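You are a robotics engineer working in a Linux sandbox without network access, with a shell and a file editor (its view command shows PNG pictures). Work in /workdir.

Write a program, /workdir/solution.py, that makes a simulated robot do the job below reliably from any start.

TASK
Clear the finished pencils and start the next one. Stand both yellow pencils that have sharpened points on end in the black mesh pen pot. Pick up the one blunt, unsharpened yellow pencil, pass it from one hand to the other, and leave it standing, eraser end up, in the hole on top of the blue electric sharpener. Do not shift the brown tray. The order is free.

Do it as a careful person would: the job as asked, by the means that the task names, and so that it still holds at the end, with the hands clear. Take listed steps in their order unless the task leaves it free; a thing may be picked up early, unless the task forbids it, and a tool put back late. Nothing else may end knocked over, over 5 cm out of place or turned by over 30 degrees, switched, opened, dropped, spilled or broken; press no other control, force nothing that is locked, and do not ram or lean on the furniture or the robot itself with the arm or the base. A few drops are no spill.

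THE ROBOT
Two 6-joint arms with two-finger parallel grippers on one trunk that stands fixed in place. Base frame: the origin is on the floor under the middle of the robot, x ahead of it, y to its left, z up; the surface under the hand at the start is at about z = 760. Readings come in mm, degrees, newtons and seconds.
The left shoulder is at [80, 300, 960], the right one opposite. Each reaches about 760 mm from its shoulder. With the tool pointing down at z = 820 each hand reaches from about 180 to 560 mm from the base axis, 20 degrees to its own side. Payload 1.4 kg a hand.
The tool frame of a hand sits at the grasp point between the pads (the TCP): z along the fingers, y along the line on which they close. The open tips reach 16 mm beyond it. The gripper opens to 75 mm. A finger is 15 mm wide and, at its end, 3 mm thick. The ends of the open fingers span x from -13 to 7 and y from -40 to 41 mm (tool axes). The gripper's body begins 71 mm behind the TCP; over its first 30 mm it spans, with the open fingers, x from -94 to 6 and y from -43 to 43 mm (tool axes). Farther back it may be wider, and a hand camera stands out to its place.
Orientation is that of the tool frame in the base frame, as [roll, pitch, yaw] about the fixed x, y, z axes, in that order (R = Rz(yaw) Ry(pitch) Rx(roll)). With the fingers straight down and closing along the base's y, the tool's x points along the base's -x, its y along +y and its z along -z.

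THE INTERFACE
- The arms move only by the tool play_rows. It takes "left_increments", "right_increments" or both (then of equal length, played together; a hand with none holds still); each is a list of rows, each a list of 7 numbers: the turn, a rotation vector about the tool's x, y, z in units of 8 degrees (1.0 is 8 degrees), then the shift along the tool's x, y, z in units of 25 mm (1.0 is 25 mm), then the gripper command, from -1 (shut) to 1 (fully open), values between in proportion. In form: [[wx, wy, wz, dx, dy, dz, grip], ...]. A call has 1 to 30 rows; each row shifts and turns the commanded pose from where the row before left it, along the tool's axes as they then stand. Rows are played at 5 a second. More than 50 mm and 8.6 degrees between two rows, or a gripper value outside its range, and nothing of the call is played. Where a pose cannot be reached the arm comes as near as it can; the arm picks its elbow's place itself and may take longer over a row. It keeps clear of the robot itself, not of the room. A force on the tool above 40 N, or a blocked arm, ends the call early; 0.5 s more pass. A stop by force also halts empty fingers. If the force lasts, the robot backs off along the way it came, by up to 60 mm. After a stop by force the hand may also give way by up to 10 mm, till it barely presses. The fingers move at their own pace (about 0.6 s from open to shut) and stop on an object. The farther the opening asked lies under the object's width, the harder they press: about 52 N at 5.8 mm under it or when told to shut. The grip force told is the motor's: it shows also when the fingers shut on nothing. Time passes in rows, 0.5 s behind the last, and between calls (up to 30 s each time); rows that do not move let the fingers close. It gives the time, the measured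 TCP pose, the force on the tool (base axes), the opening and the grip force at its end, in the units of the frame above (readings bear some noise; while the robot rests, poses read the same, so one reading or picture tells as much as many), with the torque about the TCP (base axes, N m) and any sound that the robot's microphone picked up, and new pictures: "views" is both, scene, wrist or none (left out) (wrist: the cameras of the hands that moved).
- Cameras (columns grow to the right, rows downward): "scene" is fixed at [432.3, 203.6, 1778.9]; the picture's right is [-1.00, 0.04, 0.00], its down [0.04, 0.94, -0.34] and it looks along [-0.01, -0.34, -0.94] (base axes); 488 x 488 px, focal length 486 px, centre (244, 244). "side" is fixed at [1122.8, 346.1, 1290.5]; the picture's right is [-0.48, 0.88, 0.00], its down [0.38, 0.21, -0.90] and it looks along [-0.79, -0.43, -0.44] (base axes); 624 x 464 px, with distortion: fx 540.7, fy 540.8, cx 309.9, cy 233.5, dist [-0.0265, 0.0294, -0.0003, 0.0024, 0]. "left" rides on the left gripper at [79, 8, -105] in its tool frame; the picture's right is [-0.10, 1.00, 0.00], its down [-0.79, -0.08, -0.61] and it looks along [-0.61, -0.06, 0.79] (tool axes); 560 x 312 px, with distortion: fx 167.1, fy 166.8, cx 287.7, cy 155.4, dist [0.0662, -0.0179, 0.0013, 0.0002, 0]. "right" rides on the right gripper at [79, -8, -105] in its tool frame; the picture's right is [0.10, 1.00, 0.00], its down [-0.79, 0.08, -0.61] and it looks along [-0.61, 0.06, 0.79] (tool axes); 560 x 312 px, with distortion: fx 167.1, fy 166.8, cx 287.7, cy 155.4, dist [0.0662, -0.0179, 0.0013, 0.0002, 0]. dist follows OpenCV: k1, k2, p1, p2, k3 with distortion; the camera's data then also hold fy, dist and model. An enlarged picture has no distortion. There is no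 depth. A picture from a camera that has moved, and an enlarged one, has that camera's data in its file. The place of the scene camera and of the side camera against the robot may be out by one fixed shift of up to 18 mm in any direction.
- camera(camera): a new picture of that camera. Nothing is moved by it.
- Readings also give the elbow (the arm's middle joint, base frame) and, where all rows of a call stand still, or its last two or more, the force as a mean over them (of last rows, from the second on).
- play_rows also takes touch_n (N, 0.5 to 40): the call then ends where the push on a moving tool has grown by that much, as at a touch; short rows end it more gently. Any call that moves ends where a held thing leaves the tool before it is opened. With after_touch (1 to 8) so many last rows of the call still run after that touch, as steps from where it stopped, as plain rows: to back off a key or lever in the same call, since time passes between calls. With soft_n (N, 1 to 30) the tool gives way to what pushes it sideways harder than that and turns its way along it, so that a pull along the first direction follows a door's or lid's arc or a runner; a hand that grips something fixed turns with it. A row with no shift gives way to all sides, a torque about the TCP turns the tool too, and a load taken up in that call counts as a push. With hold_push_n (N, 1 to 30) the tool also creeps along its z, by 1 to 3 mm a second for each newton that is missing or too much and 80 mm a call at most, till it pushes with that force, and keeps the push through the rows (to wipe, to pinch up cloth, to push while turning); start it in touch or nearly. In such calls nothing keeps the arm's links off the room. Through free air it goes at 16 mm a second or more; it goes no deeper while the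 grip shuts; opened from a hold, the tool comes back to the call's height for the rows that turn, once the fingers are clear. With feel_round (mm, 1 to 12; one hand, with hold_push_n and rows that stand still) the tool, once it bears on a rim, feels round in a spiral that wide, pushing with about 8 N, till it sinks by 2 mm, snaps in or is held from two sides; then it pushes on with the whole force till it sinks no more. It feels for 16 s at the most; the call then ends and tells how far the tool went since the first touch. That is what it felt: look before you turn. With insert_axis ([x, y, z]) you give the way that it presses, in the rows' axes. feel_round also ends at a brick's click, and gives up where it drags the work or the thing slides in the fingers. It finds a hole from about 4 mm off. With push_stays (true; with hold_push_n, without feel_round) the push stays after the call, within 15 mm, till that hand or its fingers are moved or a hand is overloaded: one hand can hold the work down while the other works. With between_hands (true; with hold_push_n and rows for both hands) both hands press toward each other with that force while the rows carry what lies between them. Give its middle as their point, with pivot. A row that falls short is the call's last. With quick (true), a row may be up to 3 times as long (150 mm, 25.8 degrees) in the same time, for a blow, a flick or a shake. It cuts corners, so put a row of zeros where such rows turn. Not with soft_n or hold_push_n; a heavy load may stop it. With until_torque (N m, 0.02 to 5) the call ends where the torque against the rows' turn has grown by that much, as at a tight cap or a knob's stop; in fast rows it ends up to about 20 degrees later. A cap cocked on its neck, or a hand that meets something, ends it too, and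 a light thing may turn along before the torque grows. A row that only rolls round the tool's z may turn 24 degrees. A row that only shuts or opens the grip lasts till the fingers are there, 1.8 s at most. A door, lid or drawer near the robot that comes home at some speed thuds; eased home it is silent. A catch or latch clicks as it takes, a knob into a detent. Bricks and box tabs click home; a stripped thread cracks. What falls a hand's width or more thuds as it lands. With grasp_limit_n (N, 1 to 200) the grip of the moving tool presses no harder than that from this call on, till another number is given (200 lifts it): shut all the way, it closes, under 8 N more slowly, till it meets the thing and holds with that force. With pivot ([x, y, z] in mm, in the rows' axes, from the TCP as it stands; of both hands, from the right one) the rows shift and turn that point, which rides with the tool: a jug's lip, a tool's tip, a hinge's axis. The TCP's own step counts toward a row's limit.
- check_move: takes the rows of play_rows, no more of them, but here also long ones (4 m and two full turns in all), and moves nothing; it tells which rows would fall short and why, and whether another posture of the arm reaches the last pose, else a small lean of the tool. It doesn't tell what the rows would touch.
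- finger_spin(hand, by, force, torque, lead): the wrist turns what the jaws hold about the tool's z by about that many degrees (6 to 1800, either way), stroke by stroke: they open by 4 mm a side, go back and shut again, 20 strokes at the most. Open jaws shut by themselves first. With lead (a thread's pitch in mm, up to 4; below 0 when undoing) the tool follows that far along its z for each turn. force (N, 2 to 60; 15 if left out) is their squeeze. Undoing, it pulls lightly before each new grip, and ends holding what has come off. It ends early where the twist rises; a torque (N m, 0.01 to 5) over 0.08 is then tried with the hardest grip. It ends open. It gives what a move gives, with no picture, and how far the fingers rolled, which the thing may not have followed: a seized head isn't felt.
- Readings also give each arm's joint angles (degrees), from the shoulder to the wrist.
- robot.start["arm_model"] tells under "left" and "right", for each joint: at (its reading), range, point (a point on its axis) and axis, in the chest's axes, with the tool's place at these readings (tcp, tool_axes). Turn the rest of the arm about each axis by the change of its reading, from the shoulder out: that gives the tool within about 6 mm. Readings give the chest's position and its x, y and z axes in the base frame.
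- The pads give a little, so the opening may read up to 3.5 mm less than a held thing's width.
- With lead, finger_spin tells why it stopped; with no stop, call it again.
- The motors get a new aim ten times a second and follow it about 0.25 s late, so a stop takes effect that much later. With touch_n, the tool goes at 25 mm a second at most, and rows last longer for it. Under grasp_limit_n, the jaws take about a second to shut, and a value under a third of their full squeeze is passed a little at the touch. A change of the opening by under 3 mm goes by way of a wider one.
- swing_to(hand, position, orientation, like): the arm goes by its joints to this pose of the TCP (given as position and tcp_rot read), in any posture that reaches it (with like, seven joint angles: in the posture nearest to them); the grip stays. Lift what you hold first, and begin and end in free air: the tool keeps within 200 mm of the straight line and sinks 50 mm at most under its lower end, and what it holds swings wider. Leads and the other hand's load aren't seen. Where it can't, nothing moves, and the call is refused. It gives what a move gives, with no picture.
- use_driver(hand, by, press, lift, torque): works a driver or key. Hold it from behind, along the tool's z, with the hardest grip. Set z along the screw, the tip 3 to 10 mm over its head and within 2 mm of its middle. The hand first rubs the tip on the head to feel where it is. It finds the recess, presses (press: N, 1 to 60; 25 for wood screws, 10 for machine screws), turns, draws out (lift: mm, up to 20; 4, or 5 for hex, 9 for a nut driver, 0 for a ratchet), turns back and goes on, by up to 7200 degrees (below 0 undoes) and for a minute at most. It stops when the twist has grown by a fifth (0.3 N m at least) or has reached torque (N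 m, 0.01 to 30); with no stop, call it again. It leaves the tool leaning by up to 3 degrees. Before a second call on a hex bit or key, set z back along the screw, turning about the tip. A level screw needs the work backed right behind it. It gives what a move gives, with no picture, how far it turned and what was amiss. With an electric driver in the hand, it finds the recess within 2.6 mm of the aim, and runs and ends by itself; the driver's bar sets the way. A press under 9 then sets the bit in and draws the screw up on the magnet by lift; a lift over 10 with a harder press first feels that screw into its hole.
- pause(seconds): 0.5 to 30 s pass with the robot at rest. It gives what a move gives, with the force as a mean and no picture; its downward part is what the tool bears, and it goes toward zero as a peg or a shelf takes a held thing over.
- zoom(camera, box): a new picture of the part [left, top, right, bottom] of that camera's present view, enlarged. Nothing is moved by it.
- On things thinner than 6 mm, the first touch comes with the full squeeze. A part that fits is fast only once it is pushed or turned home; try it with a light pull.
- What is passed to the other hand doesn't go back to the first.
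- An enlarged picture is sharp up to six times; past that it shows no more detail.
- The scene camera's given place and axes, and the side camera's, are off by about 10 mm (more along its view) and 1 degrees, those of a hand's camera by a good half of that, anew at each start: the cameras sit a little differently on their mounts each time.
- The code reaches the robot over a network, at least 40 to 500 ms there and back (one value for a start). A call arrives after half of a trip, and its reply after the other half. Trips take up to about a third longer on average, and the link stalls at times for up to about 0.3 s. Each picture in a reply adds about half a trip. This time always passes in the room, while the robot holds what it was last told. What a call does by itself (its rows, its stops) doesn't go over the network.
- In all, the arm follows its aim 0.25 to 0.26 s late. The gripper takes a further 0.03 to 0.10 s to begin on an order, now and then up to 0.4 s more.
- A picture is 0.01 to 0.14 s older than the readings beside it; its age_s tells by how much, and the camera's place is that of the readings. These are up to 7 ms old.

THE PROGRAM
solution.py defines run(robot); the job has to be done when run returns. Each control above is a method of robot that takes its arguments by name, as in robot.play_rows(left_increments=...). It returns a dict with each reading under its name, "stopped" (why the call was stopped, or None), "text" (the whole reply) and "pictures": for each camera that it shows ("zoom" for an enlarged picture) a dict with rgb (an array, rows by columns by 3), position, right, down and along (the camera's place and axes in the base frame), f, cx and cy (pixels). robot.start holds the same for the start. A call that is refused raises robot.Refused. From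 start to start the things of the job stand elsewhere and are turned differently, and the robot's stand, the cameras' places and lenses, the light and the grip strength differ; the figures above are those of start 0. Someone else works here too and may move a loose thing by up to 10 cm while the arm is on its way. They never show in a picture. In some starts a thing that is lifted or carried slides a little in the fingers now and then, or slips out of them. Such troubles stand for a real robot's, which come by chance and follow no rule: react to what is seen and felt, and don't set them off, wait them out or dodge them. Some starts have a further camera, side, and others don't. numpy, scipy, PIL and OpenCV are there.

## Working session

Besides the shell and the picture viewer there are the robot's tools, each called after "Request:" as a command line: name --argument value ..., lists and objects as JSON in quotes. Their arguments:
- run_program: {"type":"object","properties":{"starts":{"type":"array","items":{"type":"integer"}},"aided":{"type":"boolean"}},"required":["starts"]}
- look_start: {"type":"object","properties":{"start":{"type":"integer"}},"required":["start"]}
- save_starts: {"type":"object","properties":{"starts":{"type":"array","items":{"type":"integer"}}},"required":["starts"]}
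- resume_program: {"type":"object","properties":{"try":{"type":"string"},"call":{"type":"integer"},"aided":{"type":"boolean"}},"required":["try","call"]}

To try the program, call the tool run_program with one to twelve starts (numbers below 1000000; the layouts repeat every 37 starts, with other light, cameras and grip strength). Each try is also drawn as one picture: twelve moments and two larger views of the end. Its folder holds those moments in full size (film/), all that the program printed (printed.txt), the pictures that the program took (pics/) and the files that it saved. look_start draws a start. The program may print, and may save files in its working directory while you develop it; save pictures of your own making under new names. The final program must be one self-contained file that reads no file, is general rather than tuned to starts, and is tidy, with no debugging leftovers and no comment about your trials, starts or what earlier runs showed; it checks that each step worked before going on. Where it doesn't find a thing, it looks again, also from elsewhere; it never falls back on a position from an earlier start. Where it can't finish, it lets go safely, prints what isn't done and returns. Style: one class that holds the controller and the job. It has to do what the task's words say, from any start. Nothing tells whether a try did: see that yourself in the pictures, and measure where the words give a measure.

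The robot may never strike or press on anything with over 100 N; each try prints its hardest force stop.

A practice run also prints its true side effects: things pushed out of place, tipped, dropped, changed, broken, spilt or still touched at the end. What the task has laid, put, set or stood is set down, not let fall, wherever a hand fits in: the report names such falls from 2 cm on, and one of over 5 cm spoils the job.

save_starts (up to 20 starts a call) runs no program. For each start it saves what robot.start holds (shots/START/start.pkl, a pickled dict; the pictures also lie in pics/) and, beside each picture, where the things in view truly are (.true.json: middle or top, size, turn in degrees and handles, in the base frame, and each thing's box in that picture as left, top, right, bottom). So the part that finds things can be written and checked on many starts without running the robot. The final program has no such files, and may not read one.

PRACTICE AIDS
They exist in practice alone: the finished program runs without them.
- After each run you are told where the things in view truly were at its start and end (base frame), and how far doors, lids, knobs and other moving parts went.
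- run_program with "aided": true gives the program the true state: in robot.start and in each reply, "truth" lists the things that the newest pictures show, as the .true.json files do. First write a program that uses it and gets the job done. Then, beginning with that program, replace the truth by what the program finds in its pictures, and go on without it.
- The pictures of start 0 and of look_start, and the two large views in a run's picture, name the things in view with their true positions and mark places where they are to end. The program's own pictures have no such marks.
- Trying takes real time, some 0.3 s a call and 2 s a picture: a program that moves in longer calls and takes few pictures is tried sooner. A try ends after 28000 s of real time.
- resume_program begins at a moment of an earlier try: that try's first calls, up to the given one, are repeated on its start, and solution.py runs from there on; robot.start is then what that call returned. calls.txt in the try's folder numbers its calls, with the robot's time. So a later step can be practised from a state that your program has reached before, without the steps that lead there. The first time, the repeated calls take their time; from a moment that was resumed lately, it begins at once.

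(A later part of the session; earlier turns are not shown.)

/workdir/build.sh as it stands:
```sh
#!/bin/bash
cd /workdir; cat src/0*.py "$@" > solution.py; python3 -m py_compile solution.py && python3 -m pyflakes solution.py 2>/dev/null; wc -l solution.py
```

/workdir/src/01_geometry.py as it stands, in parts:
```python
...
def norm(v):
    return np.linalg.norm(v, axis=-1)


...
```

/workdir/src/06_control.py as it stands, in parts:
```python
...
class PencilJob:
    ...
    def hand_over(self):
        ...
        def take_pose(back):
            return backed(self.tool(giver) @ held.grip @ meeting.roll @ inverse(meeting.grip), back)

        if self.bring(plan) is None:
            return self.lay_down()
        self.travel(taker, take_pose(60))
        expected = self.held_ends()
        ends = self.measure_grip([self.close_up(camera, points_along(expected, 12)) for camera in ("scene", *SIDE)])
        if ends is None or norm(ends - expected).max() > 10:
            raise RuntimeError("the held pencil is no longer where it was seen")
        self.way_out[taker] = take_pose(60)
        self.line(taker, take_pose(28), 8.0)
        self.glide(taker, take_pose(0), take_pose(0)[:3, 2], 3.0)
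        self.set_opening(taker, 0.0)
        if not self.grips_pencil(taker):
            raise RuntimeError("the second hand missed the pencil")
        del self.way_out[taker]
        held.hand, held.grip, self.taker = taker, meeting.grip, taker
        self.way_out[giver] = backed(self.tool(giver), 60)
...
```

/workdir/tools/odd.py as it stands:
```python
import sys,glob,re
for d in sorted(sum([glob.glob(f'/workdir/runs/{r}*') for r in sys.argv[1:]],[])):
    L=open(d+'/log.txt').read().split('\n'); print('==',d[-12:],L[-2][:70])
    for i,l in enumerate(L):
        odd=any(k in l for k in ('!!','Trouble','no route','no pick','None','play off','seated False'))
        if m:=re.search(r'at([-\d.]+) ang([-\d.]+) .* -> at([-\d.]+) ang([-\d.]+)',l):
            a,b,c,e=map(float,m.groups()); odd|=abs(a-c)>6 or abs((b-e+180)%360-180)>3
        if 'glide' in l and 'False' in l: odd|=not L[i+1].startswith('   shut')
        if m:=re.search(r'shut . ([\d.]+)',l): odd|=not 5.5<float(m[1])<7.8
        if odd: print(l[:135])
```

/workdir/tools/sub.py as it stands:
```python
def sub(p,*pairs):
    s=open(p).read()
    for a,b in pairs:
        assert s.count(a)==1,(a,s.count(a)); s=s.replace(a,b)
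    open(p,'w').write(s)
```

```bash
cd /workdir && ./build.sh dev/debug.py && rm -rf runs/015* runs/016*/pics runs/019*/pics
```

```text
1945 solution.py
```

Request:
run_program --starts '[164,170,171,172,173,174,175,176,177,178,179,180]'

```text
start 164: the program ran to its end; ended at 651 s after 302 calls; force stops 0; side effects: none; picture: runs/023_start164/film.png
truly, at the start (base frame, mm): sharpened pencil middle [461.0, 6.0, 764.0], turned 136.0 degrees; pen pot top [615.0, 64.0, 764.0], turned 65.0 degrees; sharpened pencil middle [584.0, -102.0, 820.0], turned -173.0 degrees; unsharpened pencil middle [594.0, -195.0, 821.0], turned 2.0 degrees; electric sharpener hole top [473.0, 241.0, 872.0], turned -96.0 degrees; steel ruler middle [453.0, -221.0, 780.0], turned -90.0 degrees; shavings bin middle [460.0, 253.0, 859.0], turned -96.0 degrees; sharpener rotor middle [473.0, 241.0, 874.0], turned to -0.0 degrees (shut 0.0, open 360.0); hole punch lever middle [575.0, -288.0, 846.0], turned to -0.0 degrees (shut 0.0, open 16.0); electric pencil sharpener middle [473.0, 241.0, 840.0], turned -96.0 degrees; hole punch middle [585.0, -288.0, 807.0], turned -90.0 degrees; small barrel plug middle [464.0, 187.0, 781.0], turned -6.0 degrees; pencil tray middle [585.0, -212.0, 802.0], turned -90.0 degrees; sharpener lead middle [548.0, 322.0, 771.0]; eraser middle [410.0, 540.0, 766.0], turned -65.0 degrees; square work board middle [661.0, -251.0, 782.0], turned -89.0 degrees
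truly, at the end (base frame, mm): sharpened pencil middle [635.0, 69.0, 843.0], turned 10.0 degrees; pen pot top [615.0, 64.0, 764.0], turned 65.0 degrees; sharpened pencil middle [593.0, 62.0, 844.0], turned 165.0 degrees; unsharpened pencil middle [473.0, 240.0, 967.0], turned -148.0 degrees; electric sharpener hole top [473.0, 241.0, 872.0], turned -96.0 degrees; eraser middle [410.0, 540.0, 766.0], turned -65.0 degrees; thick black cable middle [434.0, -631.0, 753.0]; shavings bin middle [460.0, 253.0, 859.0], turned -96.0 degrees; notepad middle [510.0, 700.0, 764.0], turned -86.0 degrees; hole punch lever middle [574.0, -287.0, 846.0], turned to -0.0 degrees (shut 0.0, open 16.0); electric pencil sharpener middle [473.0, 241.0, 840.0], turned -96.0 degrees; thin black lead middle [423.0, -753.0, 727.0]; sharpener lead middle [548.0, 322.0, 771.0]; thick cable connector middle [634.0, -624.0, 788.0], turned 27.0 degrees
truly, parts that move: sharpener rotor turns from 0 (shut) to 360 (open) degrees: -0 at the start, -0 to -0 on the way, -0 at the end; hole punch lever turns from 0 (shut) to 16 (open) degrees: -0 at the start, -0 to -0 on the way, -0 at the end
Trouble: the held pencil is no longer where it was seen.
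Done.
[c302 p110 t651 r1014]

start 170: the program ran to its end; ended at 636 s after 311 calls; force stops 0; side effects: none; picture: runs/023_start170/film.png
truly, at the start (base frame, mm): sharpened pencil middle [366.0, 42.0, 764.0], turned 177.0 degrees; pen pot top [584.0, 85.0, 764.0], turned -29.0 degrees; sharpened pencil middle [534.0, -102.0, 820.0], turned -173.0 degrees; unsharpened pencil middle [544.0, -195.0, 821.0], turned 2.0 degrees; electric sharpener hole top [423.0, 241.0, 872.0], turned -96.0 degrees; shavings bin middle [410.0, 253.0, 859.0], turned -96.0 degrees; steel ruler middle [403.0, -221.0, 780.0], turned -90.0 degrees; sharpener rotor middle [423.0, 241.0, 874.0], turned to -0.0 degrees (shut 0.0, open 360.0); hole punch lever middle [525.0, -288.0, 846.0], turned to -0.0 degrees (shut 0.0, open 16.0); electric pencil sharpener middle [423.0, 241.0, 840.0], turned -96.0 degrees; hole punch middle [535.0, -288.0, 807.0], turned -90.0 degrees; pencil tray middle [535.0, -212.0, 802.0], turned -90.0 degrees; small barrel plug middle [414.0, 187.0, 781.0], turned -6.0 degrees; sharpener lead middle [498.0, 322.0, 771.0]; square work board middle [611.0, -251.0, 782.0], turned -89.0 degrees; extension cord middle [484.0, 231.0, 710.0]
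truly, at the end (base frame, mm): sharpened pencil middle [604.0, 87.0, 841.0], turned -180.0 degrees; sharpened pencil middle [565.0, 96.0, 844.0], turned 131.0 degrees; unsharpened pencil middle [423.0, 242.0, 967.0], turned -136.0 degrees; electric sharpener hole top [423.0, 241.0, 872.0], turned -96.0 degrees; thick black cable middle [384.0, -631.0, 753.0]; shavings bin middle [410.0, 253.0, 859.0], turned -96.0 degrees; notepad middle [460.0, 700.0, 764.0], turned -86.0 degrees; hole punch lever middle [525.0, -287.0, 846.0], turned to -0.0 degrees (shut 0.0, open 16.0); thick cable connector middle [584.0, -624.0, 788.0], turned 27.0 degrees; electric pencil sharpener middle [423.0, 241.0, 840.0], turned -96.0 degrees; sharpener lead middle [498.0, 322.0, 771.0]; marker pen middle [600.0, 500.0, 769.0], turned -10.0 degrees; thin black lead middle [373.0, -753.0, 727.0]; hole punch middle [535.0, -287.0, 807.0], turned -90.0 degrees
truly, parts that move: sharpener rotor turns from 0 (shut) to 360 (open) degrees: -0 at the start, -0 to -0 on the way, -0 at the end; hole punch lever turns from 0 (shut) to 16 (open) degrees: -0 at the start, -0 to -0 on the way, -0 at the end; clamp lever turns from -3 (shut) to 75 (open) degrees: -0.5 at the start, -0.5 to -0.5 on the way, -0.5 at the end
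Trouble: the held pencil is no longer where it was seen.
Done.
[c311 p114 t636 r981]

start 171: the program ran to its end; ended at 650 s after 335 calls; force stops 0; side effects: none; picture: runs/023_start171/film.png
truly, at the start (base frame, mm): sharpened pencil middle [494.0, 57.0, 764.0], turned -164.0 degrees; pen pot top [696.0, -52.0, 764.0], turned 63.0 degrees; sharpened pencil middle [584.0, -152.0, 820.0], turned -173.0 degrees; unsharpened pencil middle [594.0, -245.0, 821.0], turned 2.0 degrees; electric sharpener hole top [473.0, 191.0, 872.0], turned -96.0 degrees; shavings bin middle [460.0, 203.0, 859.0], turned -96.0 degrees; steel ruler middle [453.0, -271.0, 780.0], turned -90.0 degrees; electric pencil sharpener middle [473.0, 191.0, 840.0], turned -96.0 degrees; hole punch lever middle [575.0, -338.0, 846.0], turned to -0.0 degrees (shut 0.0, open 16.0); sharpener lead middle [548.0, 272.0, 771.0]; small barrel plug middle [464.0, 137.0, 781.0], turned -6.0 degrees; pencil tray middle [585.0, -262.0, 802.0], turned -90.0 degrees; hole punch middle [585.0, -338.0, 807.0], turned -90.0 degrees; eraser middle [410.0, 490.0, 766.0], turned -65.0 degrees; extension cord middle [534.0, 181.0, 710.0]; square work board middle [661.0, -301.0, 782.0], turned -89.0 degrees
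truly, at the end (base frame, mm): sharpened pencil middle [715.0, -53.0, 841.0], turned -179.0 degrees; pen pot top [696.0, -52.0, 764.0], turned 63.0 degrees; sharpened pencil middle [717.0, -44.0, 845.0], turned -2.0 degrees; unsharpened pencil middle [473.0, 191.0, 967.0], turned -85.0 degrees; electric sharpener hole top [473.0, 191.0, 872.0], turned -96.0 degrees; eraser middle [410.0, 490.0, 766.0], turned -65.0 degrees; thick black cable middle [434.0, -681.0, 753.0]; notepad middle [510.0, 650.0, 764.0], turned -86.0 degrees; hole punch lever middle [575.0, -338.0, 846.0], turned to -0.0 degrees (shut 0.0, open 16.0); steel ruler middle [453.0, -271.0, 780.0], turned -90.0 degrees; shavings bin middle [460.0, 203.0, 859.0], turned -96.0 degrees; hole punch middle [585.0, -338.0, 807.0], turned -90.0 degrees
truly, parts that move: hole punch lever turns from 0 (shut) to 16 (open) degrees: -0 at the start, -0 to -0 on the way, -0 at the end; sharpener rotor turns from 0 (shut) to 360 (open) degrees: 0 at the start, 0 to 0 on the way, 0 at the end; clamp lever turns from -3 (shut) to 75 (open) degrees: -0.5 at the start, -0.5 to -0.5 on the way, -0.5 at the end
Done.
[c335 p111 t650 r1036]

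start 172: the program ran to its end; ended at 481 s after 274 calls; force stops 0; side effects: none; picture: runs/023_start172/film.png
truly, at the start (base frame, mm): sharpened pencil middle [476.0, -94.0, 764.0], turned -168.0 degrees; pen pot top [627.0, 43.0, 764.0], turned 2.0 degrees; sharpened pencil middle [634.0, -152.0, 820.0], turned -173.0 degrees; unsharpened pencil middle [644.0, -245.0, 821.0], turned 2.0 degrees; electric sharpener hole top [523.0, 191.0, 872.0], turned -96.0 degrees; steel ruler middle [503.0, -271.0, 780.0], turned -90.0 degrees; shavings bin middle [510.0, 203.0, 859.0], turned -96.0 degrees; electric pencil sharpener middle [523.0, 191.0, 840.0], turned -96.0 degrees; small barrel plug middle [514.0, 137.0, 781.0], turned -6.0 degrees; hole punch lever middle [625.0, -338.0, 846.0], turned to -0.0 degrees (shut 0.0, open 16.0); eraser middle [460.0, 490.0, 766.0], turned -65.0 degrees; sharpener lead middle [598.0, 272.0, 771.0]; pencil tray middle [635.0, -262.0, 802.0], turned -90.0 degrees; hole punch middle [635.0, -338.0, 807.0], turned -90.0 degrees; extension cord middle [584.0, 181.0, 710.0]; square work board middle [711.0, -301.0, 782.0], turned -89.0 degrees
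truly, at the end (base frame, mm): sharpened pencil middle [646.0, 45.0, 841.0], turned -177.0 degrees; pen pot top [627.0, 43.0, 764.0], turned 2.0 degrees; sharpened pencil middle [605.0, 41.0, 844.0], turned 165.0 degrees; unsharpened pencil middle [523.0, 191.0, 967.0], turned -99.0 degrees; electric sharpener hole top [523.0, 191.0, 872.0], turned -96.0 degrees; eraser middle [460.0, 490.0, 766.0], turned -65.0 degrees; thick black cable middle [484.0, -681.0, 753.0]; hole punch lever middle [625.0, -338.0, 846.0], turned to -0.0 degrees (shut 0.0, open 16.0); notepad middle [560.0, 650.0, 764.0], turned -86.0 degrees; steel ruler middle [503.0, -271.0, 780.0], turned -90.0 degrees
truly, parts that move: hole punch lever turns from 0 (shut) to 16 (open) degrees: -0 at the start, -0 to -0 on the way, -0 at the end; sharpener rotor turns from 0 (shut) to 360 (open) degrees: -0 at the start, -0 to -0 on the way, -0 at the end
Done.
[c274 p98 t481 r780]

start 173: the program ran to its end; ended at 677 s after 330 calls; force stops 0; side effects: none; picture: runs/023_start173/film.png
truly, at the start (base frame, mm): sharpened pencil middle [452.0, -71.0, 764.0], turned -89.0 degrees; pen pot top [700.0, -101.0, 764.0], turned -20.0 degrees; sharpened pencil middle [584.0, -202.0, 820.0], turned -173.0 degrees; unsharpened pencil middle [594.0, -295.0, 821.0], turned 2.0 degrees; electric sharpener hole top [473.0, 141.0, 872.0], turned -96.0 degrees; steel ruler middle [453.0, -321.0, 780.0], turned -90.0 degrees; shavings bin middle [460.0, 153.0, 859.0], turned -96.0 degrees; sharpener rotor middle [473.0, 141.0, 874.0], turned to -0.0 degrees (shut 0.0, open 360.0); eraser middle [410.0, 440.0, 766.0], turned -65.0 degrees; electric pencil sharpener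 middle [473.0, 141.0, 840.0], turned -96.0 degrees; hole punch lever middle [575.0, -388.0, 846.0], turned to -0.0 degrees (shut 0.0, open 16.0); sharpener lead middle [548.0, 222.0, 771.0]; pencil tray middle [585.0, -312.0, 802.0], turned -90.0 degrees; hole punch middle [585.0, -388.0, 807.0], turned -90.0 degrees; small barrel plug middle [464.0, 87.0, 781.0], turned -6.0 degrees; extension cord middle [534.0, 131.0, 710.0]
truly, at the end (base frame, mm): sharpened pencil middle [720.0, -95.0, 842.0], turned -177.0 degrees; pen pot top [700.0, -101.0, 764.0], turned -20.0 degrees; sharpened pencil middle [719.0, -104.0, 841.0], turned -177.0 degrees; unsharpened pencil middle [474.0, 141.0, 967.0], turned -82.0 degrees; electric sharpener hole top [473.0, 141.0, 872.0], turned -96.0 degrees; eraser middle [410.0, 440.0, 766.0], turned -65.0 degrees; hole punch lever middle [575.0, -388.0, 846.0], turned to -0.0 degrees (shut 0.0, open 16.0); notepad middle [510.0, 600.0, 764.0], turned -86.0 degrees; steel ruler middle [453.0, -321.0, 780.0], turned -90.0 degrees; thick black cable middle [434.0, -731.0, 753.0]; hole punch middle [585.0, -388.0, 807.0], turned -90.0 degrees
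truly, parts that move: sharpener rotor turns from 0 (shut) to 360 (open) degrees: -0 at the start, -0 to -0 on the way, -0 at the end; hole punch lever turns from 0 (shut) to 16 (open) degrees: -0 at the start, -0 to -0 on the way, -0 at the end; clamp lever turns from -3 (shut) to 75 (open) degrees: -0.5 at the start, -0.5 to -0.5 on the way, -0.5 at the end
Done.
[c330 p110 t677 r979]

start 174: the program ran to its end; ended at 666 s after 345 calls; force stops 0; side effects: none; picture: runs/023_start174/film.png
truly, at the start (base frame, mm): sharpened pencil middle [526.0, -61.0, 764.0], turned 171.0 degrees; pen pot top [633.0, 29.0, 764.0], turned -19.0 degrees; sharpened pencil middle [634.0, -152.0, 820.0], turned -173.0 degrees; unsharpened pencil middle [644.0, -245.0, 821.0], turned 2.0 degrees; electric sharpener hole top [523.0, 191.0, 872.0], turned -96.0 degrees; steel ruler middle [503.0, -271.0, 780.0], turned -90.0 degrees; shavings bin middle [510.0, 203.0, 859.0], turned -96.0 degrees; electric pencil sharpener middle [523.0, 191.0, 840.0], turned -96.0 degrees; small barrel plug middle [514.0, 137.0, 781.0], turned -6.0 degrees; sharpener lead middle [598.0, 272.0, 771.0]; eraser middle [460.0, 490.0, 766.0], turned -65.0 degrees; hole punch lever middle [625.0, -338.0, 846.0], turned to -0.0 degrees (shut 0.0, open 16.0); pencil tray middle [635.0, -262.0, 802.0], turned -90.0 degrees; hole punch middle [635.0, -338.0, 807.0], turned -90.0 degrees; extension cord middle [584.0, 181.0, 710.0]; square work board middle [711.0, -301.0, 782.0], turned -89.0 degrees
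truly, at the end (base frame, mm): sharpened pencil middle [652.0, 35.0, 841.0], turned -169.0 degrees; pen pot top [633.0, 29.0, 764.0], turned -19.0 degrees; sharpened pencil middle [654.0, 28.0, 844.0], turned 11.0 degrees; unsharpened pencil middle [523.0, 191.0, 967.0], turned -143.0 degrees; eraser middle [460.0, 490.0, 766.0], turned -65.0 degrees; thick black cable middle [484.0, -681.0, 753.0]; notepad middle [560.0, 650.0, 764.0], turned -86.0 degrees; hole punch lever middle [625.0, -337.0, 846.0], turned to -0.0 degrees (shut 0.0, open 16.0)
truly, parts that move: hole punch lever turns from 0 (shut) to 16 (open) degrees: -0 at the start, -0 to -0 on the way, -0 at the end; sharpener rotor turns from 0 (shut) to 360 (open) degrees: -0 at the start, -0 to -0 on the way, -0 at the end; clamp lever turns from -3 (shut) to 75 (open) degrees: -0.5 at the start, -0.5 to -0.5 on the way, -0.5 at the end
Done.
[c345 p116 t666 r1019]

start 175: the program ran to its end; ended at 661 s after 322 calls; force stops 0; side effects: none; picture: runs/023_start175/film.png
truly, at the start (base frame, mm): sharpened pencil middle [510.0, -48.0, 764.0], turned 134.0 degrees; pen pot top [704.0, 9.0, 764.0], turned 98.0 degrees; sharpened pencil middle [584.0, -152.0, 820.0], turned -173.0 degrees; unsharpened pencil middle [594.0, -245.0, 821.0], turned 2.0 degrees; electric sharpener hole top [473.0, 191.0, 872.0], turned -96.0 degrees; shavings bin middle [460.0, 203.0, 859.0], turned -96.0 degrees; steel ruler middle [453.0, -271.0, 780.0], turned -90.0 degrees; sharpener rotor middle [473.0, 191.0, 874.0], turned to -0.0 degrees (shut 0.0, open 360.0); electric pencil sharpener middle [473.0, 191.0, 840.0], turned -96.0 degrees; hole punch lever middle [575.0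, -338.0, 846.0], turned to -0.0 degrees (shut 0.0, open 16.0); sharpener lead middle [548.0, 272.0, 771.0]; small barrel plug middle [464.0, 137.0, 781.0], turned -6.0 degrees; pencil tray middle [585.0, -262.0, 802.0], turned -90.0 degrees; hole punch middle [585.0, -338.0, 807.0], turned -90.0 degrees; eraser middle [410.0, 490.0, 766.0], turned -65.0 degrees; extension cord middle [534.0, 181.0, 710.0]
truly, at the end (base frame, mm): sharpened pencil middle [718.0, -7.0, 844.0], turned -36.0 degrees; pen pot top [704.0, 9.0, 764.0], turned 98.0 degrees; sharpened pencil middle [724.0, 0.0, 843.0], turned -36.0 degrees; unsharpened pencil middle [472.0, 191.0, 967.0], turned -64.0 degrees; electric sharpener hole top [473.0, 191.0, 872.0], turned -96.0 degrees; eraser middle [410.0, 490.0, 766.0], turned -65.0 degrees; thick black cable middle [434.0, -681.0, 753.0]; notepad middle [510.0, 650.0, 764.0], turned -86.0 degrees; hole punch lever middle [575.0, -338.0, 846.0], turned to -0.0 degrees (shut 0.0, open 16.0); steel ruler middle [453.0, -271.0, 780.0], turned -90.0 degrees; shavings bin middle [460.0, 203.0, 859.0], turned -96.0 degrees; hole punch middle [585.0, -338.0, 807.0], turned -90.0 degrees
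truly, parts that move: sharpener rotor turns from 0 (shut) to 360 (open) degrees: -0 at the start, -0 to -0 on the way, -0 at the end; hole punch lever turns from 0 (shut) to 16 (open) degrees: -0 at the start, -0 to -0 on the way, -0 at the end; clamp lever turns from -3 (shut) to 75 (open) degrees: -0.5 at the start, -0.5 to -0.5 on the way, -0.5 at the end
Done.
[c322 p109 t661 r1052]

start 176: the program ran to its end; ended at 644 s after 339 calls; force stops 0; side effects: none; picture: runs/023_start176/film.png
truly, at the start (base frame, mm): sharpened pencil middle [496.0, -23.0, 764.0], turned 53.0 degrees; pen pot top [685.0, -26.0, 764.0], turned -165.0 degrees; sharpened pencil middle [584.0, -152.0, 820.0], turned -173.0 degrees; unsharpened pencil middle [594.0, -245.0, 821.0], turned 2.0 degrees; electric sharpener hole top [473.0, 191.0, 872.0], turned -96.0 degrees; steel ruler middle [453.0, -271.0, 780.0], turned -90.0 degrees; shavings bin middle [460.0, 203.0, 859.0], turned -96.0 degrees; electric pencil sharpener middle [473.0, 191.0, 840.0], turned -96.0 degrees; hole punch lever middle [575.0, -338.0, 846.0], turned to -0.0 degrees (shut 0.0, open 16.0); sharpener lead middle [548.0, 272.0, 771.0]; small barrel plug middle [464.0, 137.0, 781.0], turned -6.0 degrees; pencil tray middle [585.0, -262.0, 802.0], turned -90.0 degrees; hole punch middle [585.0, -338.0, 807.0], turned -90.0 degrees; eraser middle [410.0, 490.0, 766.0], turned -65.0 degrees; extension cord middle [534.0, 181.0, 710.0]; square work board middle [661.0, -301.0, 782.0], turned -89.0 degrees
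truly, at the end (base frame, mm): sharpened pencil middle [706.0, -33.0, 844.0], turned -3.0 degrees; pen pot top [685.0, -26.0, 764.0], turned -165.0 degrees; sharpened pencil middle [706.0, -23.0, 844.0], turned 0.0 degrees; unsharpened pencil middle [472.0, 191.0, 967.0], turned -34.0 degrees; electric sharpener hole top [473.0, 191.0, 872.0], turned -96.0 degrees; eraser middle [410.0, 490.0, 766.0], turned -65.0 degrees; thick black cable middle [434.0, -681.0, 753.0]; hole punch lever middle [575.0, -338.0, 846.0], turned to -0.0 degrees (shut 0.0, open 16.0); notepad middle [510.0, 650.0, 764.0], turned -86.0 degrees; steel ruler middle [453.0, -271.0, 780.0], turned -90.0 degrees; hole punch middle [585.0, -338.0, 807.0], turned -90.0 degrees; shavings bin middle [460.0, 203.0, 859.0], turned -96.0 degrees; thick cable connector middle [634.0, -674.0, 788.0], turned 27.0 degrees
truly, parts that move: hole punch lever turns from 0 (shut) to 16 (open) degrees: -0 at the start, -0 to -0 on the way, -0 at the end; sharpener rotor turns from 0 (shut) to 360 (open) degrees: -0 at the start, -0 to -0 on the way, 0 at the end; clamp lever turns from -3 (shut) to 75 (open) degrees: -0.5 at the start, -0.5 to -0.5 on the way, -0.5 at the end
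Done.
[c339 p111 t644 r968]

start 177: the program ran to its end; ended at 562 s after 289 calls; force stops 0; side effects: none; picture: runs/023_start177/film.png
truly, at the start (base frame, mm): sharpened pencil middle [418.0, -82.0, 764.0], turned -54.0 degrees; pen pot top [586.0, -100.0, 764.0], turned -102.0 degrees; sharpened pencil middle [584.0, -202.0, 820.0], turned -173.0 degrees; unsharpened pencil middle [594.0, -295.0, 821.0], turned 2.0 degrees; electric sharpener hole top [473.0, 141.0, 872.0], turned -96.0 degrees; steel ruler middle [453.0, -321.0, 780.0], turned -90.0 degrees; shavings bin middle [460.0, 153.0, 859.0], turned -96.0 degrees; sharpener rotor middle [473.0, 141.0, 874.0], turned to -0.0 degrees (shut 0.0, open 360.0); eraser middle [410.0, 440.0, 766.0], turned -65.0 degrees; electric pencil sharpener middle [473.0, 141.0, 840.0], turned -96.0 degrees; hole punch lever middle [575.0, -388.0, 846.0], turned to -0.0 degrees (shut 0.0, open 16.0); sharpener lead middle [548.0, 222.0, 771.0]; pencil tray middle [585.0, -312.0, 802.0], turned -90.0 degrees; hole punch middle [585.0, -388.0, 807.0], turned -90.0 degrees; small barrel plug middle [464.0, 87.0, 781.0], turned -6.0 degrees; extension cord middle [534.0, 131.0, 710.0]
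truly, at the end (base frame, mm): sharpened pencil middle [606.0, -108.0, 842.0], turned -177.0 degrees; pen pot top [586.0, -100.0, 764.0], turned -102.0 degrees; sharpened pencil middle [586.0, -122.0, 844.0], turned -73.0 degrees; unsharpened pencil middle [473.0, 141.0, 967.0], turned -84.0 degrees; electric sharpener hole top [473.0, 141.0, 872.0], turned -96.0 degrees; hole punch lever middle [575.0, -387.0, 846.0], turned to -0.0 degrees (shut 0.0, open 16.0); notepad middle [510.0, 600.0, 764.0], turned -86.0 degrees; steel ruler middle [453.0, -321.0, 780.0], turned -90.0 degrees; thick black cable middle [434.0, -731.0, 753.0]; hole punch middle [585.0, -387.0, 807.0], turned -90.0 degrees
truly, parts that move: sharpener rotor turns from 0 (shut) to 360 (open) degrees: -0 at the start, -0 to -0 on the way, -0 at the end; hole punch lever turns from 0 (shut) to 16 (open) degrees: -0 at the start, -0 to -0 on the way, -0 at the end
Done.
[c289 p99 t562 r872]

start 178: the program ran to its end; ended at 607 s after 275 calls; force stops 0; side effects: none; picture: runs/023_start178/film.png
truly, at the start (base frame, mm): sharpened pencil middle [489.0, -71.0, 764.0], turned 166.0 degrees; pen pot top [653.0, -12.0, 764.0], turned -1.0 degrees; sharpened pencil middle [634.0, -202.0, 820.0], turned -173.0 degrees; unsharpened pencil middle [644.0, -295.0, 821.0], turned 2.0 degrees; electric sharpener hole top [523.0, 141.0, 872.0], turned -96.0 degrees; steel ruler middle [503.0, -321.0, 780.0], turned -90.0 degrees; shavings bin middle [510.0, 153.0, 859.0], turned -96.0 degrees; eraser middle [460.0, 440.0, 766.0], turned -65.0 degrees; sharpener rotor middle [523.0, 141.0, 874.0], turned to -0.0 degrees (shut 0.0, open 360.0); electric pencil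 sharpener middle [523.0, 141.0, 840.0], turned -96.0 degrees; sharpener lead middle [598.0, 222.0, 771.0]; hole punch lever middle [625.0, -388.0, 846.0], turned to -0.0 degrees (shut 0.0, open 16.0); pencil tray middle [635.0, -312.0, 802.0], turned -90.0 degrees; small barrel plug middle [514.0, 87.0, 781.0], turned -6.0 degrees; hole punch middle [635.0, -388.0, 807.0], turned -90.0 degrees; extension cord middle [584.0, 131.0, 710.0]
truly, at the end (base frame, mm): sharpened pencil middle [672.0, -6.0, 841.0], turned -172.0 degrees; pen pot top [654.0, -11.0, 764.0], turned 0.0 degrees; sharpened pencil middle [631.0, -13.0, 844.0], turned 170.0 degrees; unsharpened pencil middle [523.0, 141.0, 967.0], turned -145.0 degrees; electric sharpener hole top [523.0, 141.0, 872.0], turned -96.0 degrees; eraser middle [460.0, 440.0, 766.0], turned -65.0 degrees; hole punch lever middle [625.0, -388.0, 846.0], turned to -0.0 degrees (shut 0.0, open 16.0); steel ruler middle [503.0, -321.0, 780.0], turned -90.0 degrees; thick black cable middle [484.0, -731.0, 753.0]; notepad middle [560.0, 600.0, 764.0], turned -86.0 degrees; hole punch middle [635.0, -388.0, 807.0], turned -90.0 degrees
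truly, parts that move: sharpener rotor turns from 0 (shut) to 360 (open) degrees: -0 at the start, -0 to -0 on the way, -0 at the end; hole punch lever turns from 0 (shut) to 16 (open) degrees: -0 at the start, -0 to -0 on the way, -0 at the end
Done.
[c275 p100 t607 r947]

start 179: the program ran to its end; ended at 592 s after 274 calls; force stops 0; side effects: none; picture: runs/023_start179/film.png
truly, at the start (base frame, mm): sharpened pencil middle [390.0, 14.0, 764.0], turned 178.0 degrees; pen pot top [568.0, -43.0, 764.0], turned 6.0 degrees; sharpened pencil middle [534.0, -152.0, 820.0], turned -173.0 degrees; unsharpened pencil middle [544.0, -245.0, 821.0], turned 2.0 degrees; electric sharpener hole top [423.0, 191.0, 872.0], turned -96.0 degrees; shavings bin middle [410.0, 203.0, 859.0], turned -96.0 degrees; steel ruler middle [403.0, -271.0, 780.0], turned -90.0 degrees; sharpener rotor middle [423.0, 191.0, 874.0], turned to -0.0 degrees (shut 0.0, open 360.0); electric pencil sharpener middle [423.0, 191.0, 840.0], turned -96.0 degrees; hole punch lever middle [525.0, -338.0, 846.0], turned to -0.0 degrees (shut 0.0, open 16.0); sharpener lead middle [498.0, 272.0, 771.0]; pencil tray middle [535.0, -262.0, 802.0], turned -90.0 degrees; hole punch middle [535.0, -338.0, 807.0], turned -90.0 degrees; small barrel plug middle [414.0, 137.0, 781.0], turned -6.0 degrees; eraser middle [360.0, 490.0, 766.0], turned -65.0 degrees; extension cord middle [484.0, 181.0, 710.0]
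truly, at the end (base frame, mm): sharpened pencil middle [588.0, -38.0, 842.0], turned -179.0 degrees; pen pot top [568.0, -43.0, 764.0], turned 6.0 degrees; sharpened pencil middle [552.0, -28.0, 844.0], turned 124.0 degrees; unsharpened pencil middle [423.0, 191.0, 967.0], turned -84.0 degrees; electric sharpener hole top [423.0, 191.0, 872.0], turned -96.0 degrees; hole punch lever middle [525.0, -337.0, 846.0], turned to -0.0 degrees (shut 0.0, open 16.0); thick black cable middle [384.0, -681.0, 753.0]; notepad middle [460.0, 650.0, 764.0], turned -86.0 degrees; hole punch middle [535.0, -337.0, 807.0], turned -90.0 degrees; steel ruler middle [403.0, -271.0, 780.0], turned -90.0 degrees; shavings bin middle [410.0, 203.0, 859.0], turned -96.0 degrees; thick cable connector middle [584.0, -674.0, 788.0], turned 27.0 degrees; marker pen middle [600.0, 450.0, 769.0], turned -10.0 degrees; pencil tray middle [535.0, -262.0, 802.0], turned -90.0 degrees
truly, parts that move: sharpener rotor turns from 0 (shut) to 360 (open) degrees: -0 at the start, -0 to -0 on the way, -0 at the end; hole punch lever turns from 0 (shut) to 16 (open) degrees: -0 at the start, -0 to -0 on the way, -0 at the end; outlet switch turns from -9 (shut) to 9 (open) degrees: 9 at the start, 9 to 9 on the way, 9 at the end
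Done.
[c274 p99 t592 r905]

start 180: the program ran to its end; ended at 515 s after 283 calls; force stops 0; side effects: none; picture: runs/023_start180/film.png
truly, at the start (base frame, mm): sharpened pencil middle [458.0, -54.0, 764.0], turned 50.0 degrees; pen pot top [588.0, 38.0, 764.0], turned -178.0 degrees; sharpened pencil middle [584.0, -152.0, 820.0], turned -173.0 degrees; unsharpened pencil middle [594.0, -245.0, 821.0], turned 2.0 degrees; electric sharpener hole top [473.0, 191.0, 872.0], turned -96.0 degrees; steel ruler middle [453.0, -271.0, 780.0], turned -90.0 degrees; shavings bin middle [460.0, 203.0, 859.0], turned -96.0 degrees; electric pencil sharpener middle [473.0, 191.0, 840.0], turned -96.0 degrees; hole punch lever middle [575.0, -338.0, 846.0], turned to -0.0 degrees (shut 0.0, open 16.0); sharpener lead middle [548.0, 272.0, 771.0]; small barrel plug middle [464.0, 137.0, 781.0], turned -6.0 degrees; pencil tray middle [585.0, -262.0, 802.0], turned -90.0 degrees; hole punch middle [585.0, -338.0, 807.0], turned -90.0 degrees; eraser middle [410.0, 490.0, 766.0], turned -65.0 degrees; extension cord middle [534.0, 181.0, 710.0]; square work board middle [661.0, -301.0, 782.0], turned -89.0 degrees
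truly, at the end (base frame, mm): sharpened pencil middle [608.0, 45.0, 844.0], turned 8.0 degrees; pen pot top [588.0, 38.0, 764.0], turned -178.0 degrees; sharpened pencil middle [566.0, 36.0, 844.0], turned 177.0 degrees; unsharpened pencil middle [473.0, 191.0, 967.0], turned -82.0 degrees; electric sharpener hole top [473.0, 191.0, 872.0], turned -96.0 degrees; eraser middle [410.0, 490.0, 766.0], turned -65.0 degrees; thick black cable middle [434.0, -681.0, 753.0]; hole punch lever middle [575.0, -337.0, 846.0], turned to -0.0 degrees (shut 0.0, open 16.0); notepad middle [510.0, 650.0, 764.0], turned -86.0 degrees; steel ruler middle [453.0, -271.0, 780.0], turned -90.0 degrees; hole punch middle [585.0, -337.0, 807.0], turned -90.0 degrees; shavings bin middle [460.0, 203.0, 859.0], turned -96.0 degrees
truly, parts that move: hole punch lever turns from 0 (shut) to 16 (open) degrees: -0 at the start, -0 to -0 on the way, -0 at the end; sharpener rotor turns from 0 (shut) to 360 (open) degrees: -0 at the start, -0 to -0 on the way, -0 at the end
Done.
[c283 p99 t515 r844]
```

```bash
cd /workdir; python3 tools/odd.py 023 | grep -v "> None" | cut -c1-200; for s in 164 170; do grep -B6 -A12 Trouble runs/023_start$s/log.txt | cut -c1-170; done; grep -A9 put_in_pot runs/023_start178/log.txt | cut -c1-170
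```

```text
== 023_start164 [c302 p110 t651 r1014] misses [2.2 0.4 5.  0.7]
Trouble: the held pencil is no longer where it was seen.
== 023_start170 [c311 p114 t636 r981] misses [2.9 0.5 5.6 0.9]
   play off 165 right miss [ 16.  -29.3  30.3] 21.3deg F[-1.  -2.3 -2.2] [53.  31.  22.5 53.1 15.3 78.5] elbow min 22.5 t: 323.5 left_p
   no route left [-46.8  59.5  36.1  80.3 -59.7  81.9] [40. -5. 75. 70. -0. -0.]
Trouble: the held pencil is no longer where it was seen.
   grip [97, 98, 99] at155.0 ang24.0 y[0. 0.] dep2.4 -> at161.2 ang20.8 y[-1.5 -1.2] dep4.2
   play off 269 right miss [ -1.7   1.7 -16. ] 1.2deg F[-2.  -3.3 -1.3] [ 40.6  64.5  25.4 -15.6 -62.  -63.8] elbow min 18.0 t: 558.8 l
== 023_start171 [c335 p111 t650 r1036] misses [2.7 0.5 5.3 0.9]
   glide r False 9 miss [0.6 0.2 2.2] 0.4deg F[1.7 1.4 4.3] lead 12.2
   play off 212 right miss [-0.3  0.3 11.2] 1.8deg F[-1.3  0.  -2. ] [ -2.5  48.5  27.9  24.5 -70.5 -83.3] elbow min 26.6 t: 408.0 left
   play off 221 left miss [-0.1 -0.2 -9.1] 0.9deg F[ 4.5 -3.8 -2. ] [-34.7  48.8  72.5 -27.4 -22.6  -3.1] elbow min 59.5 t: 420.2 left_
== 023_start172 [c274 p98 t481 r780] misses [2.5 0.4 4.9 0.8]
== 023_start173 [c330 p110 t677 r979] misses [2.3 0.4 5.1 0.8]
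   glide r False 13 miss [-0.   0.4  1.2] 0.1deg F[-3.6 -2.8  6.2] lead 12.1
   grip [96, 97, 98] at155.0 ang8.0 y[0. 0.] dep0.3 -> at161.8 ang8.1 y[-2.4  0.2] dep-1.4
   play off 289 right miss [ 7.8 -9.9 -0.3] 1.2deg F[-0.6 -0.9  0.7] [ 33.8  14.3  98.4 -24.5 -24.4 -70.1] elbow min 66.0 t: 597.5 left
   play off 326 right miss [-7.1 10.2  2.3] 1.4deg F[-1.5 -3.7 -0.7] [ 66.   40.6  51.2  79.2  40.6 -68.6] elbow min 51.2 t: 664.6 left
== 023_start174 [c345 p116 t666 r1019] misses [2.4 0.4 5.  0.8]
   glide r False 11 miss [ 0.2 -0.7  1.5] 0.1deg F[3.1 0.7 6.9] lead 13.2
   play off 198 left miss [-3.5  1.1 -9.4] 1.5deg F[ 3.9 -2.7  0.4] [-42.6  54.8  44.3  81.5   1.   97.5] elbow min 29.3 t: 383.9 left_
== 023_start175 [c322 p109 t661 r1052] misses [3.  0.4 5.1 0.9]
   glide r False 9 miss [0.  0.7 2.2] 0.1deg F[1.9 0.8 3.6] lead 12.3
   play off 179 left miss [-3.5  0.1 -8.5] 1.6deg F[ 3.8 -3.5  0.1] [-41.6  56.9  40.4  83.5   1.   98.4] elbow min 25.4 t: 373.7 left_
== 023_start176 [c339 p111 t644 r968] misses [2.6 0.4 4.8 0.8]
   play off 119 right miss [ -1.   -0.  -11.7] 1.4deg F[ 5.6  3.9 -2.4] [ 30.3  52.1  56.5 -21.7  30.4  -1.4] elbow min 56.5 t: 229.8 l
   glide r False 11 miss [0.9 1.2 1.2] 0.5deg F[1.2 1.9 3.4] lead 13.0
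== 023_start177 [c289 p99 t562 r872] misses [3.1 0.5 6.1 1.2]
   play off 204 left miss [-1.4 -3.2 22.8] 2.9deg F[-0.9 -0.2  1.8] [-60.1  33.9  52.1  63.2  -2.8   0.6] elbow min 52.1 t: 401.2 left_
   play off 273 left miss [8.9 2.9 6. ] 2.7deg F[-0.7 -2.1 -2.5] [40. -5. 75. 70. -0. -0.] elbow min 75.0 t: 520.5 left_position: [332.
   play off 287 left miss [10.8 -1.7  6.2] 1.2deg F[3.3 0.8 3.3] [40. -5. 75. 70. -0. -0.] elbow min 49.2 t: 553.3 left_position: [334.
== 023_start178 [c275 p100 t607 r947] misses [3.2 0.5 5.5 0.8]
   play off 122 right miss [-4.2  0.3 -9. ] 1.1deg F[ 5.5  2.4 -2.4] [ 36.7  43.1  84.3 -30.4  36.5   4.3] elbow min 75.4 t: 270.1 left
== 023_start179 [c274 p99 t592 r905] misses [3.1 0.5 5.7 0.9]
   play off 229 right miss [-3.6 -3.2 13.9] 1.6deg F[ 0.9 -0.2  1.6] [ 41.2  -3.7 112.3 -26.8 -47.4 -82.7] elbow min 75.9 t: 490.4 left
   play off 231 right miss [  6.5   6.  -19.1] 1.4deg F[-6.6 -2.3 -2.4] [ 21.2  41.7  28.7   5.  -64.2 -69.8] elbow min 28.7 t: 496.1 l
== 023_start180 [c283 p99 t515 r844] misses [2.7 0.5 5.8 0.9]
   play off 124 right miss [ -0.6  -5.8 -13.2] 1.9deg F[ 4.   2.1 -3.1] [ 46.9  43.5  90.9 -36.7  46.7   5.6] elbow min 82.8 t: 224.0 l
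   play off 137 right miss [-0.9  5.6  9.8] 1.5deg F[-1.   0.2  2.5] [18.5 23.7 90.6 28.1  7.3  9.2] elbow min 77.3 t: 255.4 left_posit
   glide r True 13 miss [ 0.9  0.3 -0.9] 0.2deg F[-11.4  -4.   -0.1] lead 2.6
   shut r 6.5 50.4
[c196 p77 t404 r621] hand_over
   grip [78, 79] at95.0 ang156.0 y[-0.  0.] dep2.4 -> None
   grip [78, 79, 80] at95.0 ang156.0 y[-0.  0.] dep2.4 -> at93.9 ang156.2 y[-0.1 -1.2] dep2.1
   grip [81, 82, 83] at93.9 ang156.2 y[-0.1 -1.2] dep2.1 -> None
Trouble: the held pencil is no longer where it was seen.
[c208 p83 t438 r686] look_round
   potted 89 [81, 13, 57, -36, -4, -91] [-81, 10, 59, 32, -16, -91]
   pot [614.3  62.5 855.6  41.4] shp [471.5 240.3 920.9  83.8] potted 2 lying
[c217 p89 t456 r733] hand_over
   grip [90, 91] at93.9 ang156.2 y[-0.1 -1.2] dep2.1 -> None
   grip [90, 91, 92] at93.9 ang156.2 y[-0.1 -1.2] dep2.1 -> at92.9 ang156.6 y[-0.3 -0.2] dep3.1
   grip [93, 94, 95] at92.9 ang156.6 y[-0.3 -0.2] dep3.1 -> at96.6 ang156.8 y[0.  0.2] dep6.5
   glide l True 12 miss [-0.2  0.2  0.2] 0.2deg F[-2.   1.9  1.3] lead 2.3
   shut l 6.3 50.3
[c244 p95 t522 r828] put_in_sharpener
   grip [96, 97] at155.0 ang8.0 y[0. 0.] dep0.3 -> None
   grip [96, 97, 98] at155.0 ang8.0 y[0. 0.] dep0.3 -> at155.1 ang7.5 y[-0.9 -1. ] dep4.8
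   glide r True 11 miss [-1.7  0.9 -0.5] 0.2deg F[-8.  -2.  -0.2] lead 3.6
   shut r 6.4 53.9
[c201 p78 t385 r573] hand_over
   grip [79, 80] at95.0 ang164.0 y[-0.  0.] dep1.4 -> None
   grip [79, 80, 81] at95.0 ang164.0 y[-0.  0.] dep1.4 -> at97.2 ang164.5 y[0.3 1.2] dep2.4
   grip [82, 83, 84] at97.2 ang164.5 y[0.3 1.2] dep2.4 -> None
Trouble: the held pencil is no longer where it was seen.
[c211 p84 t412 r624] look_round
   potted 90 [82, 2, 61, -32, 0, -91] [-58, 58, 59, 16, -32, -91]
   pot [582.5  85.9 856.   41.2] shp [420.3 241.7 920.9  84.2] potted 2 lying
[c219 p90 t425 r662] hand_over
   grip [91, 92] at97.2 ang164.5 y[0.3 1.2] dep2.4 -> None
   grip [91, 92, 93] at97.2 ang164.5 y[0.3 1.2] dep2.4 -> at97.0 ang164.5 y[0.4 1.4] dep2.3
   grip [94, 95, 96] at97.0 ang164.5 y[0.4 1.4] dep2.3 -> at93.1 ang167.1 y[0.9 2.7] dep1.6
   glide l True 13 miss [0.8 0.2 1.6] 0.3deg F[-1.7  1.6  1.3] lead 3.5
   shut l 6.1 54.0
[c246 p96 t481 r748] put_in_sharpener
   grip [97, 98] at155.0 ang24.0 y[0. 0.] dep2.4 -> None
   grip [97, 98, 99] at155.0 ang24.0 y[0. 0.] dep2.4 -> at161.2 ang20.8 y[-1.5 -1.2] dep4.2
[c107 p45 t233 r380] put_in_pot
   grip [46, 47] at135.0 ang-8.0 y[0. 0.] dep5.6 -> None
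   grip [46, 47, 48] at135.0 ang-8.0 y[0. 0.] dep5.6 -> at136.3 ang-7.2 y[0.9 0.7] dep5.6
   confirm 50 [ 1.1 -1.4 -1.3]
   line r [654.6 -17.9 899.9] miss [-3.   0.6 -1.1] 0.5deg F[ 0.4 -0.6  1.4]
   confirm 52 [-1.4  1.6  2.5]
   play off 122 right miss [-4.2  0.3 -9. ] 1.1deg F[ 5.5  2.4 -2.4] [ 36.7  43.1  84.3 -30.4  36.5   4.3] elbow min 75.4 t: 270.1 left_position: [537.2, 90.5, 1201.1] le
[c122 p52 t270 r442] look_round
   potted 60 [81, 12, 58, -36, 0, -91]
   pot [649.  -15.7 855.7  41.5] shp [518.6 138.3 921.   83.8] potted 1 lying B[541, -301, 823, 731, -296, 819] S[536, -216, 820, 725, -193, 820]
--
[c152 p62 t329 r524] put_in_pot
   grip [63, 64] at135.0 ang140.0 y[-0.  0.] dep3.6 -> None
   grip [63, 64, 65] at135.0 ang140.0 y[-0.  0.] dep3.6 -> at136.9 ang140.8 y[-0.3 -0.6] dep2.3
   confirm 67 [-0.5  0.7  3.8]
   line r [615.3 -36.5 902.7] miss [ 0.8  0.2 -5. ] 0.7deg F[6.3 0.6 1.5]
   confirm 69 [ 0.1  0.  -0.2]
[c167 p69 t368 r585] look_round
   potted 76 [81, 12, 58, -36, 0, -91] [-81, 10, 63, 28, -12, -91]
   pot [649.4 -14.9 855.6  41.4] shp [518.6 138.4 921.   83.9] potted 2 lying B[541, -301, 823, 731, -296, 819]
[c176 p76 t380 r614] pick_up
```

```bash
cd /workdir && python3 tools/g.py 023_start164:83 023_start170:84 023_start164:95 023_start170:96
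```

```text
023_start164:83 at93.9 ang156.2 y[-0.1 -1.2] dep-2.1 -> None
    82 left [  -2. -138.] [False, False]
023_start170:84 at97.2 ang164.5 y[0.3 1.2] dep-2.4 -> None
023_start164:95 at92.9 ang156.6 y[-0.3 -0.2] dep-3.1 -> at96.6 ang156.8 y[0.  0.2] dep-6.5
    94 left [  -3. -147.] [False, False]
    95 right [   0. -147.] [True, False]
023_start170:96 at97.0 ang164.5 y[0.4 1.4] dep-2.3 -> at93.1 ang167.1 y[0.9 2.7] dep-1.6
    95 left [   0. -127.] [True, False]
```

View /workdir/view/a.png

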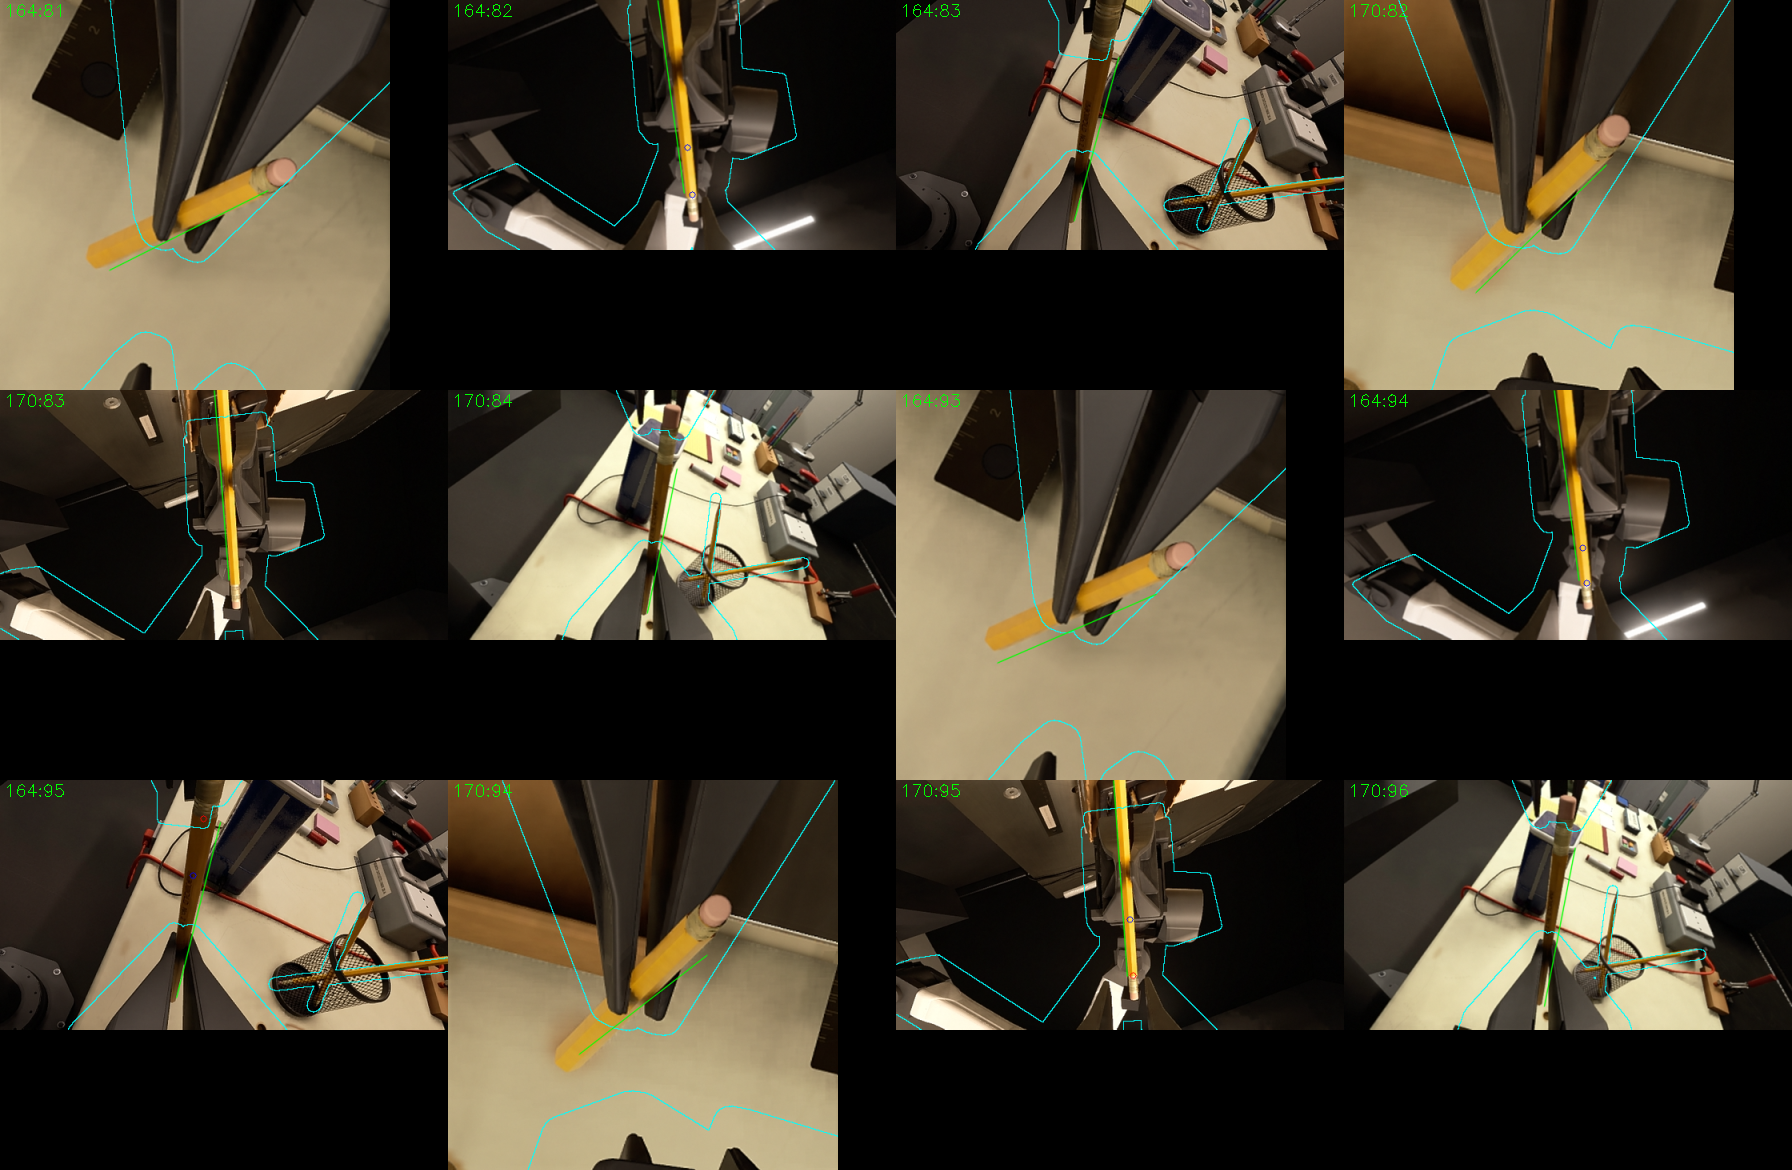

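```bash
cd /workdir && python3 - <<'E'
exec(open('/workdir/tools/sub.py').read())
sub('src/06_control.py',
('''        if ends is None or norm(ends - expected).max() > 10:
            raise RuntimeError("the held pencil is no longer where it was seen")
''','''        if ends is not None and norm(ends - expected).max() > 10:
            raise RuntimeError("the pencil has slid in the fingers")
'''))
E
./build.sh dev/debug.py
```

```text
1945 solution.py
```

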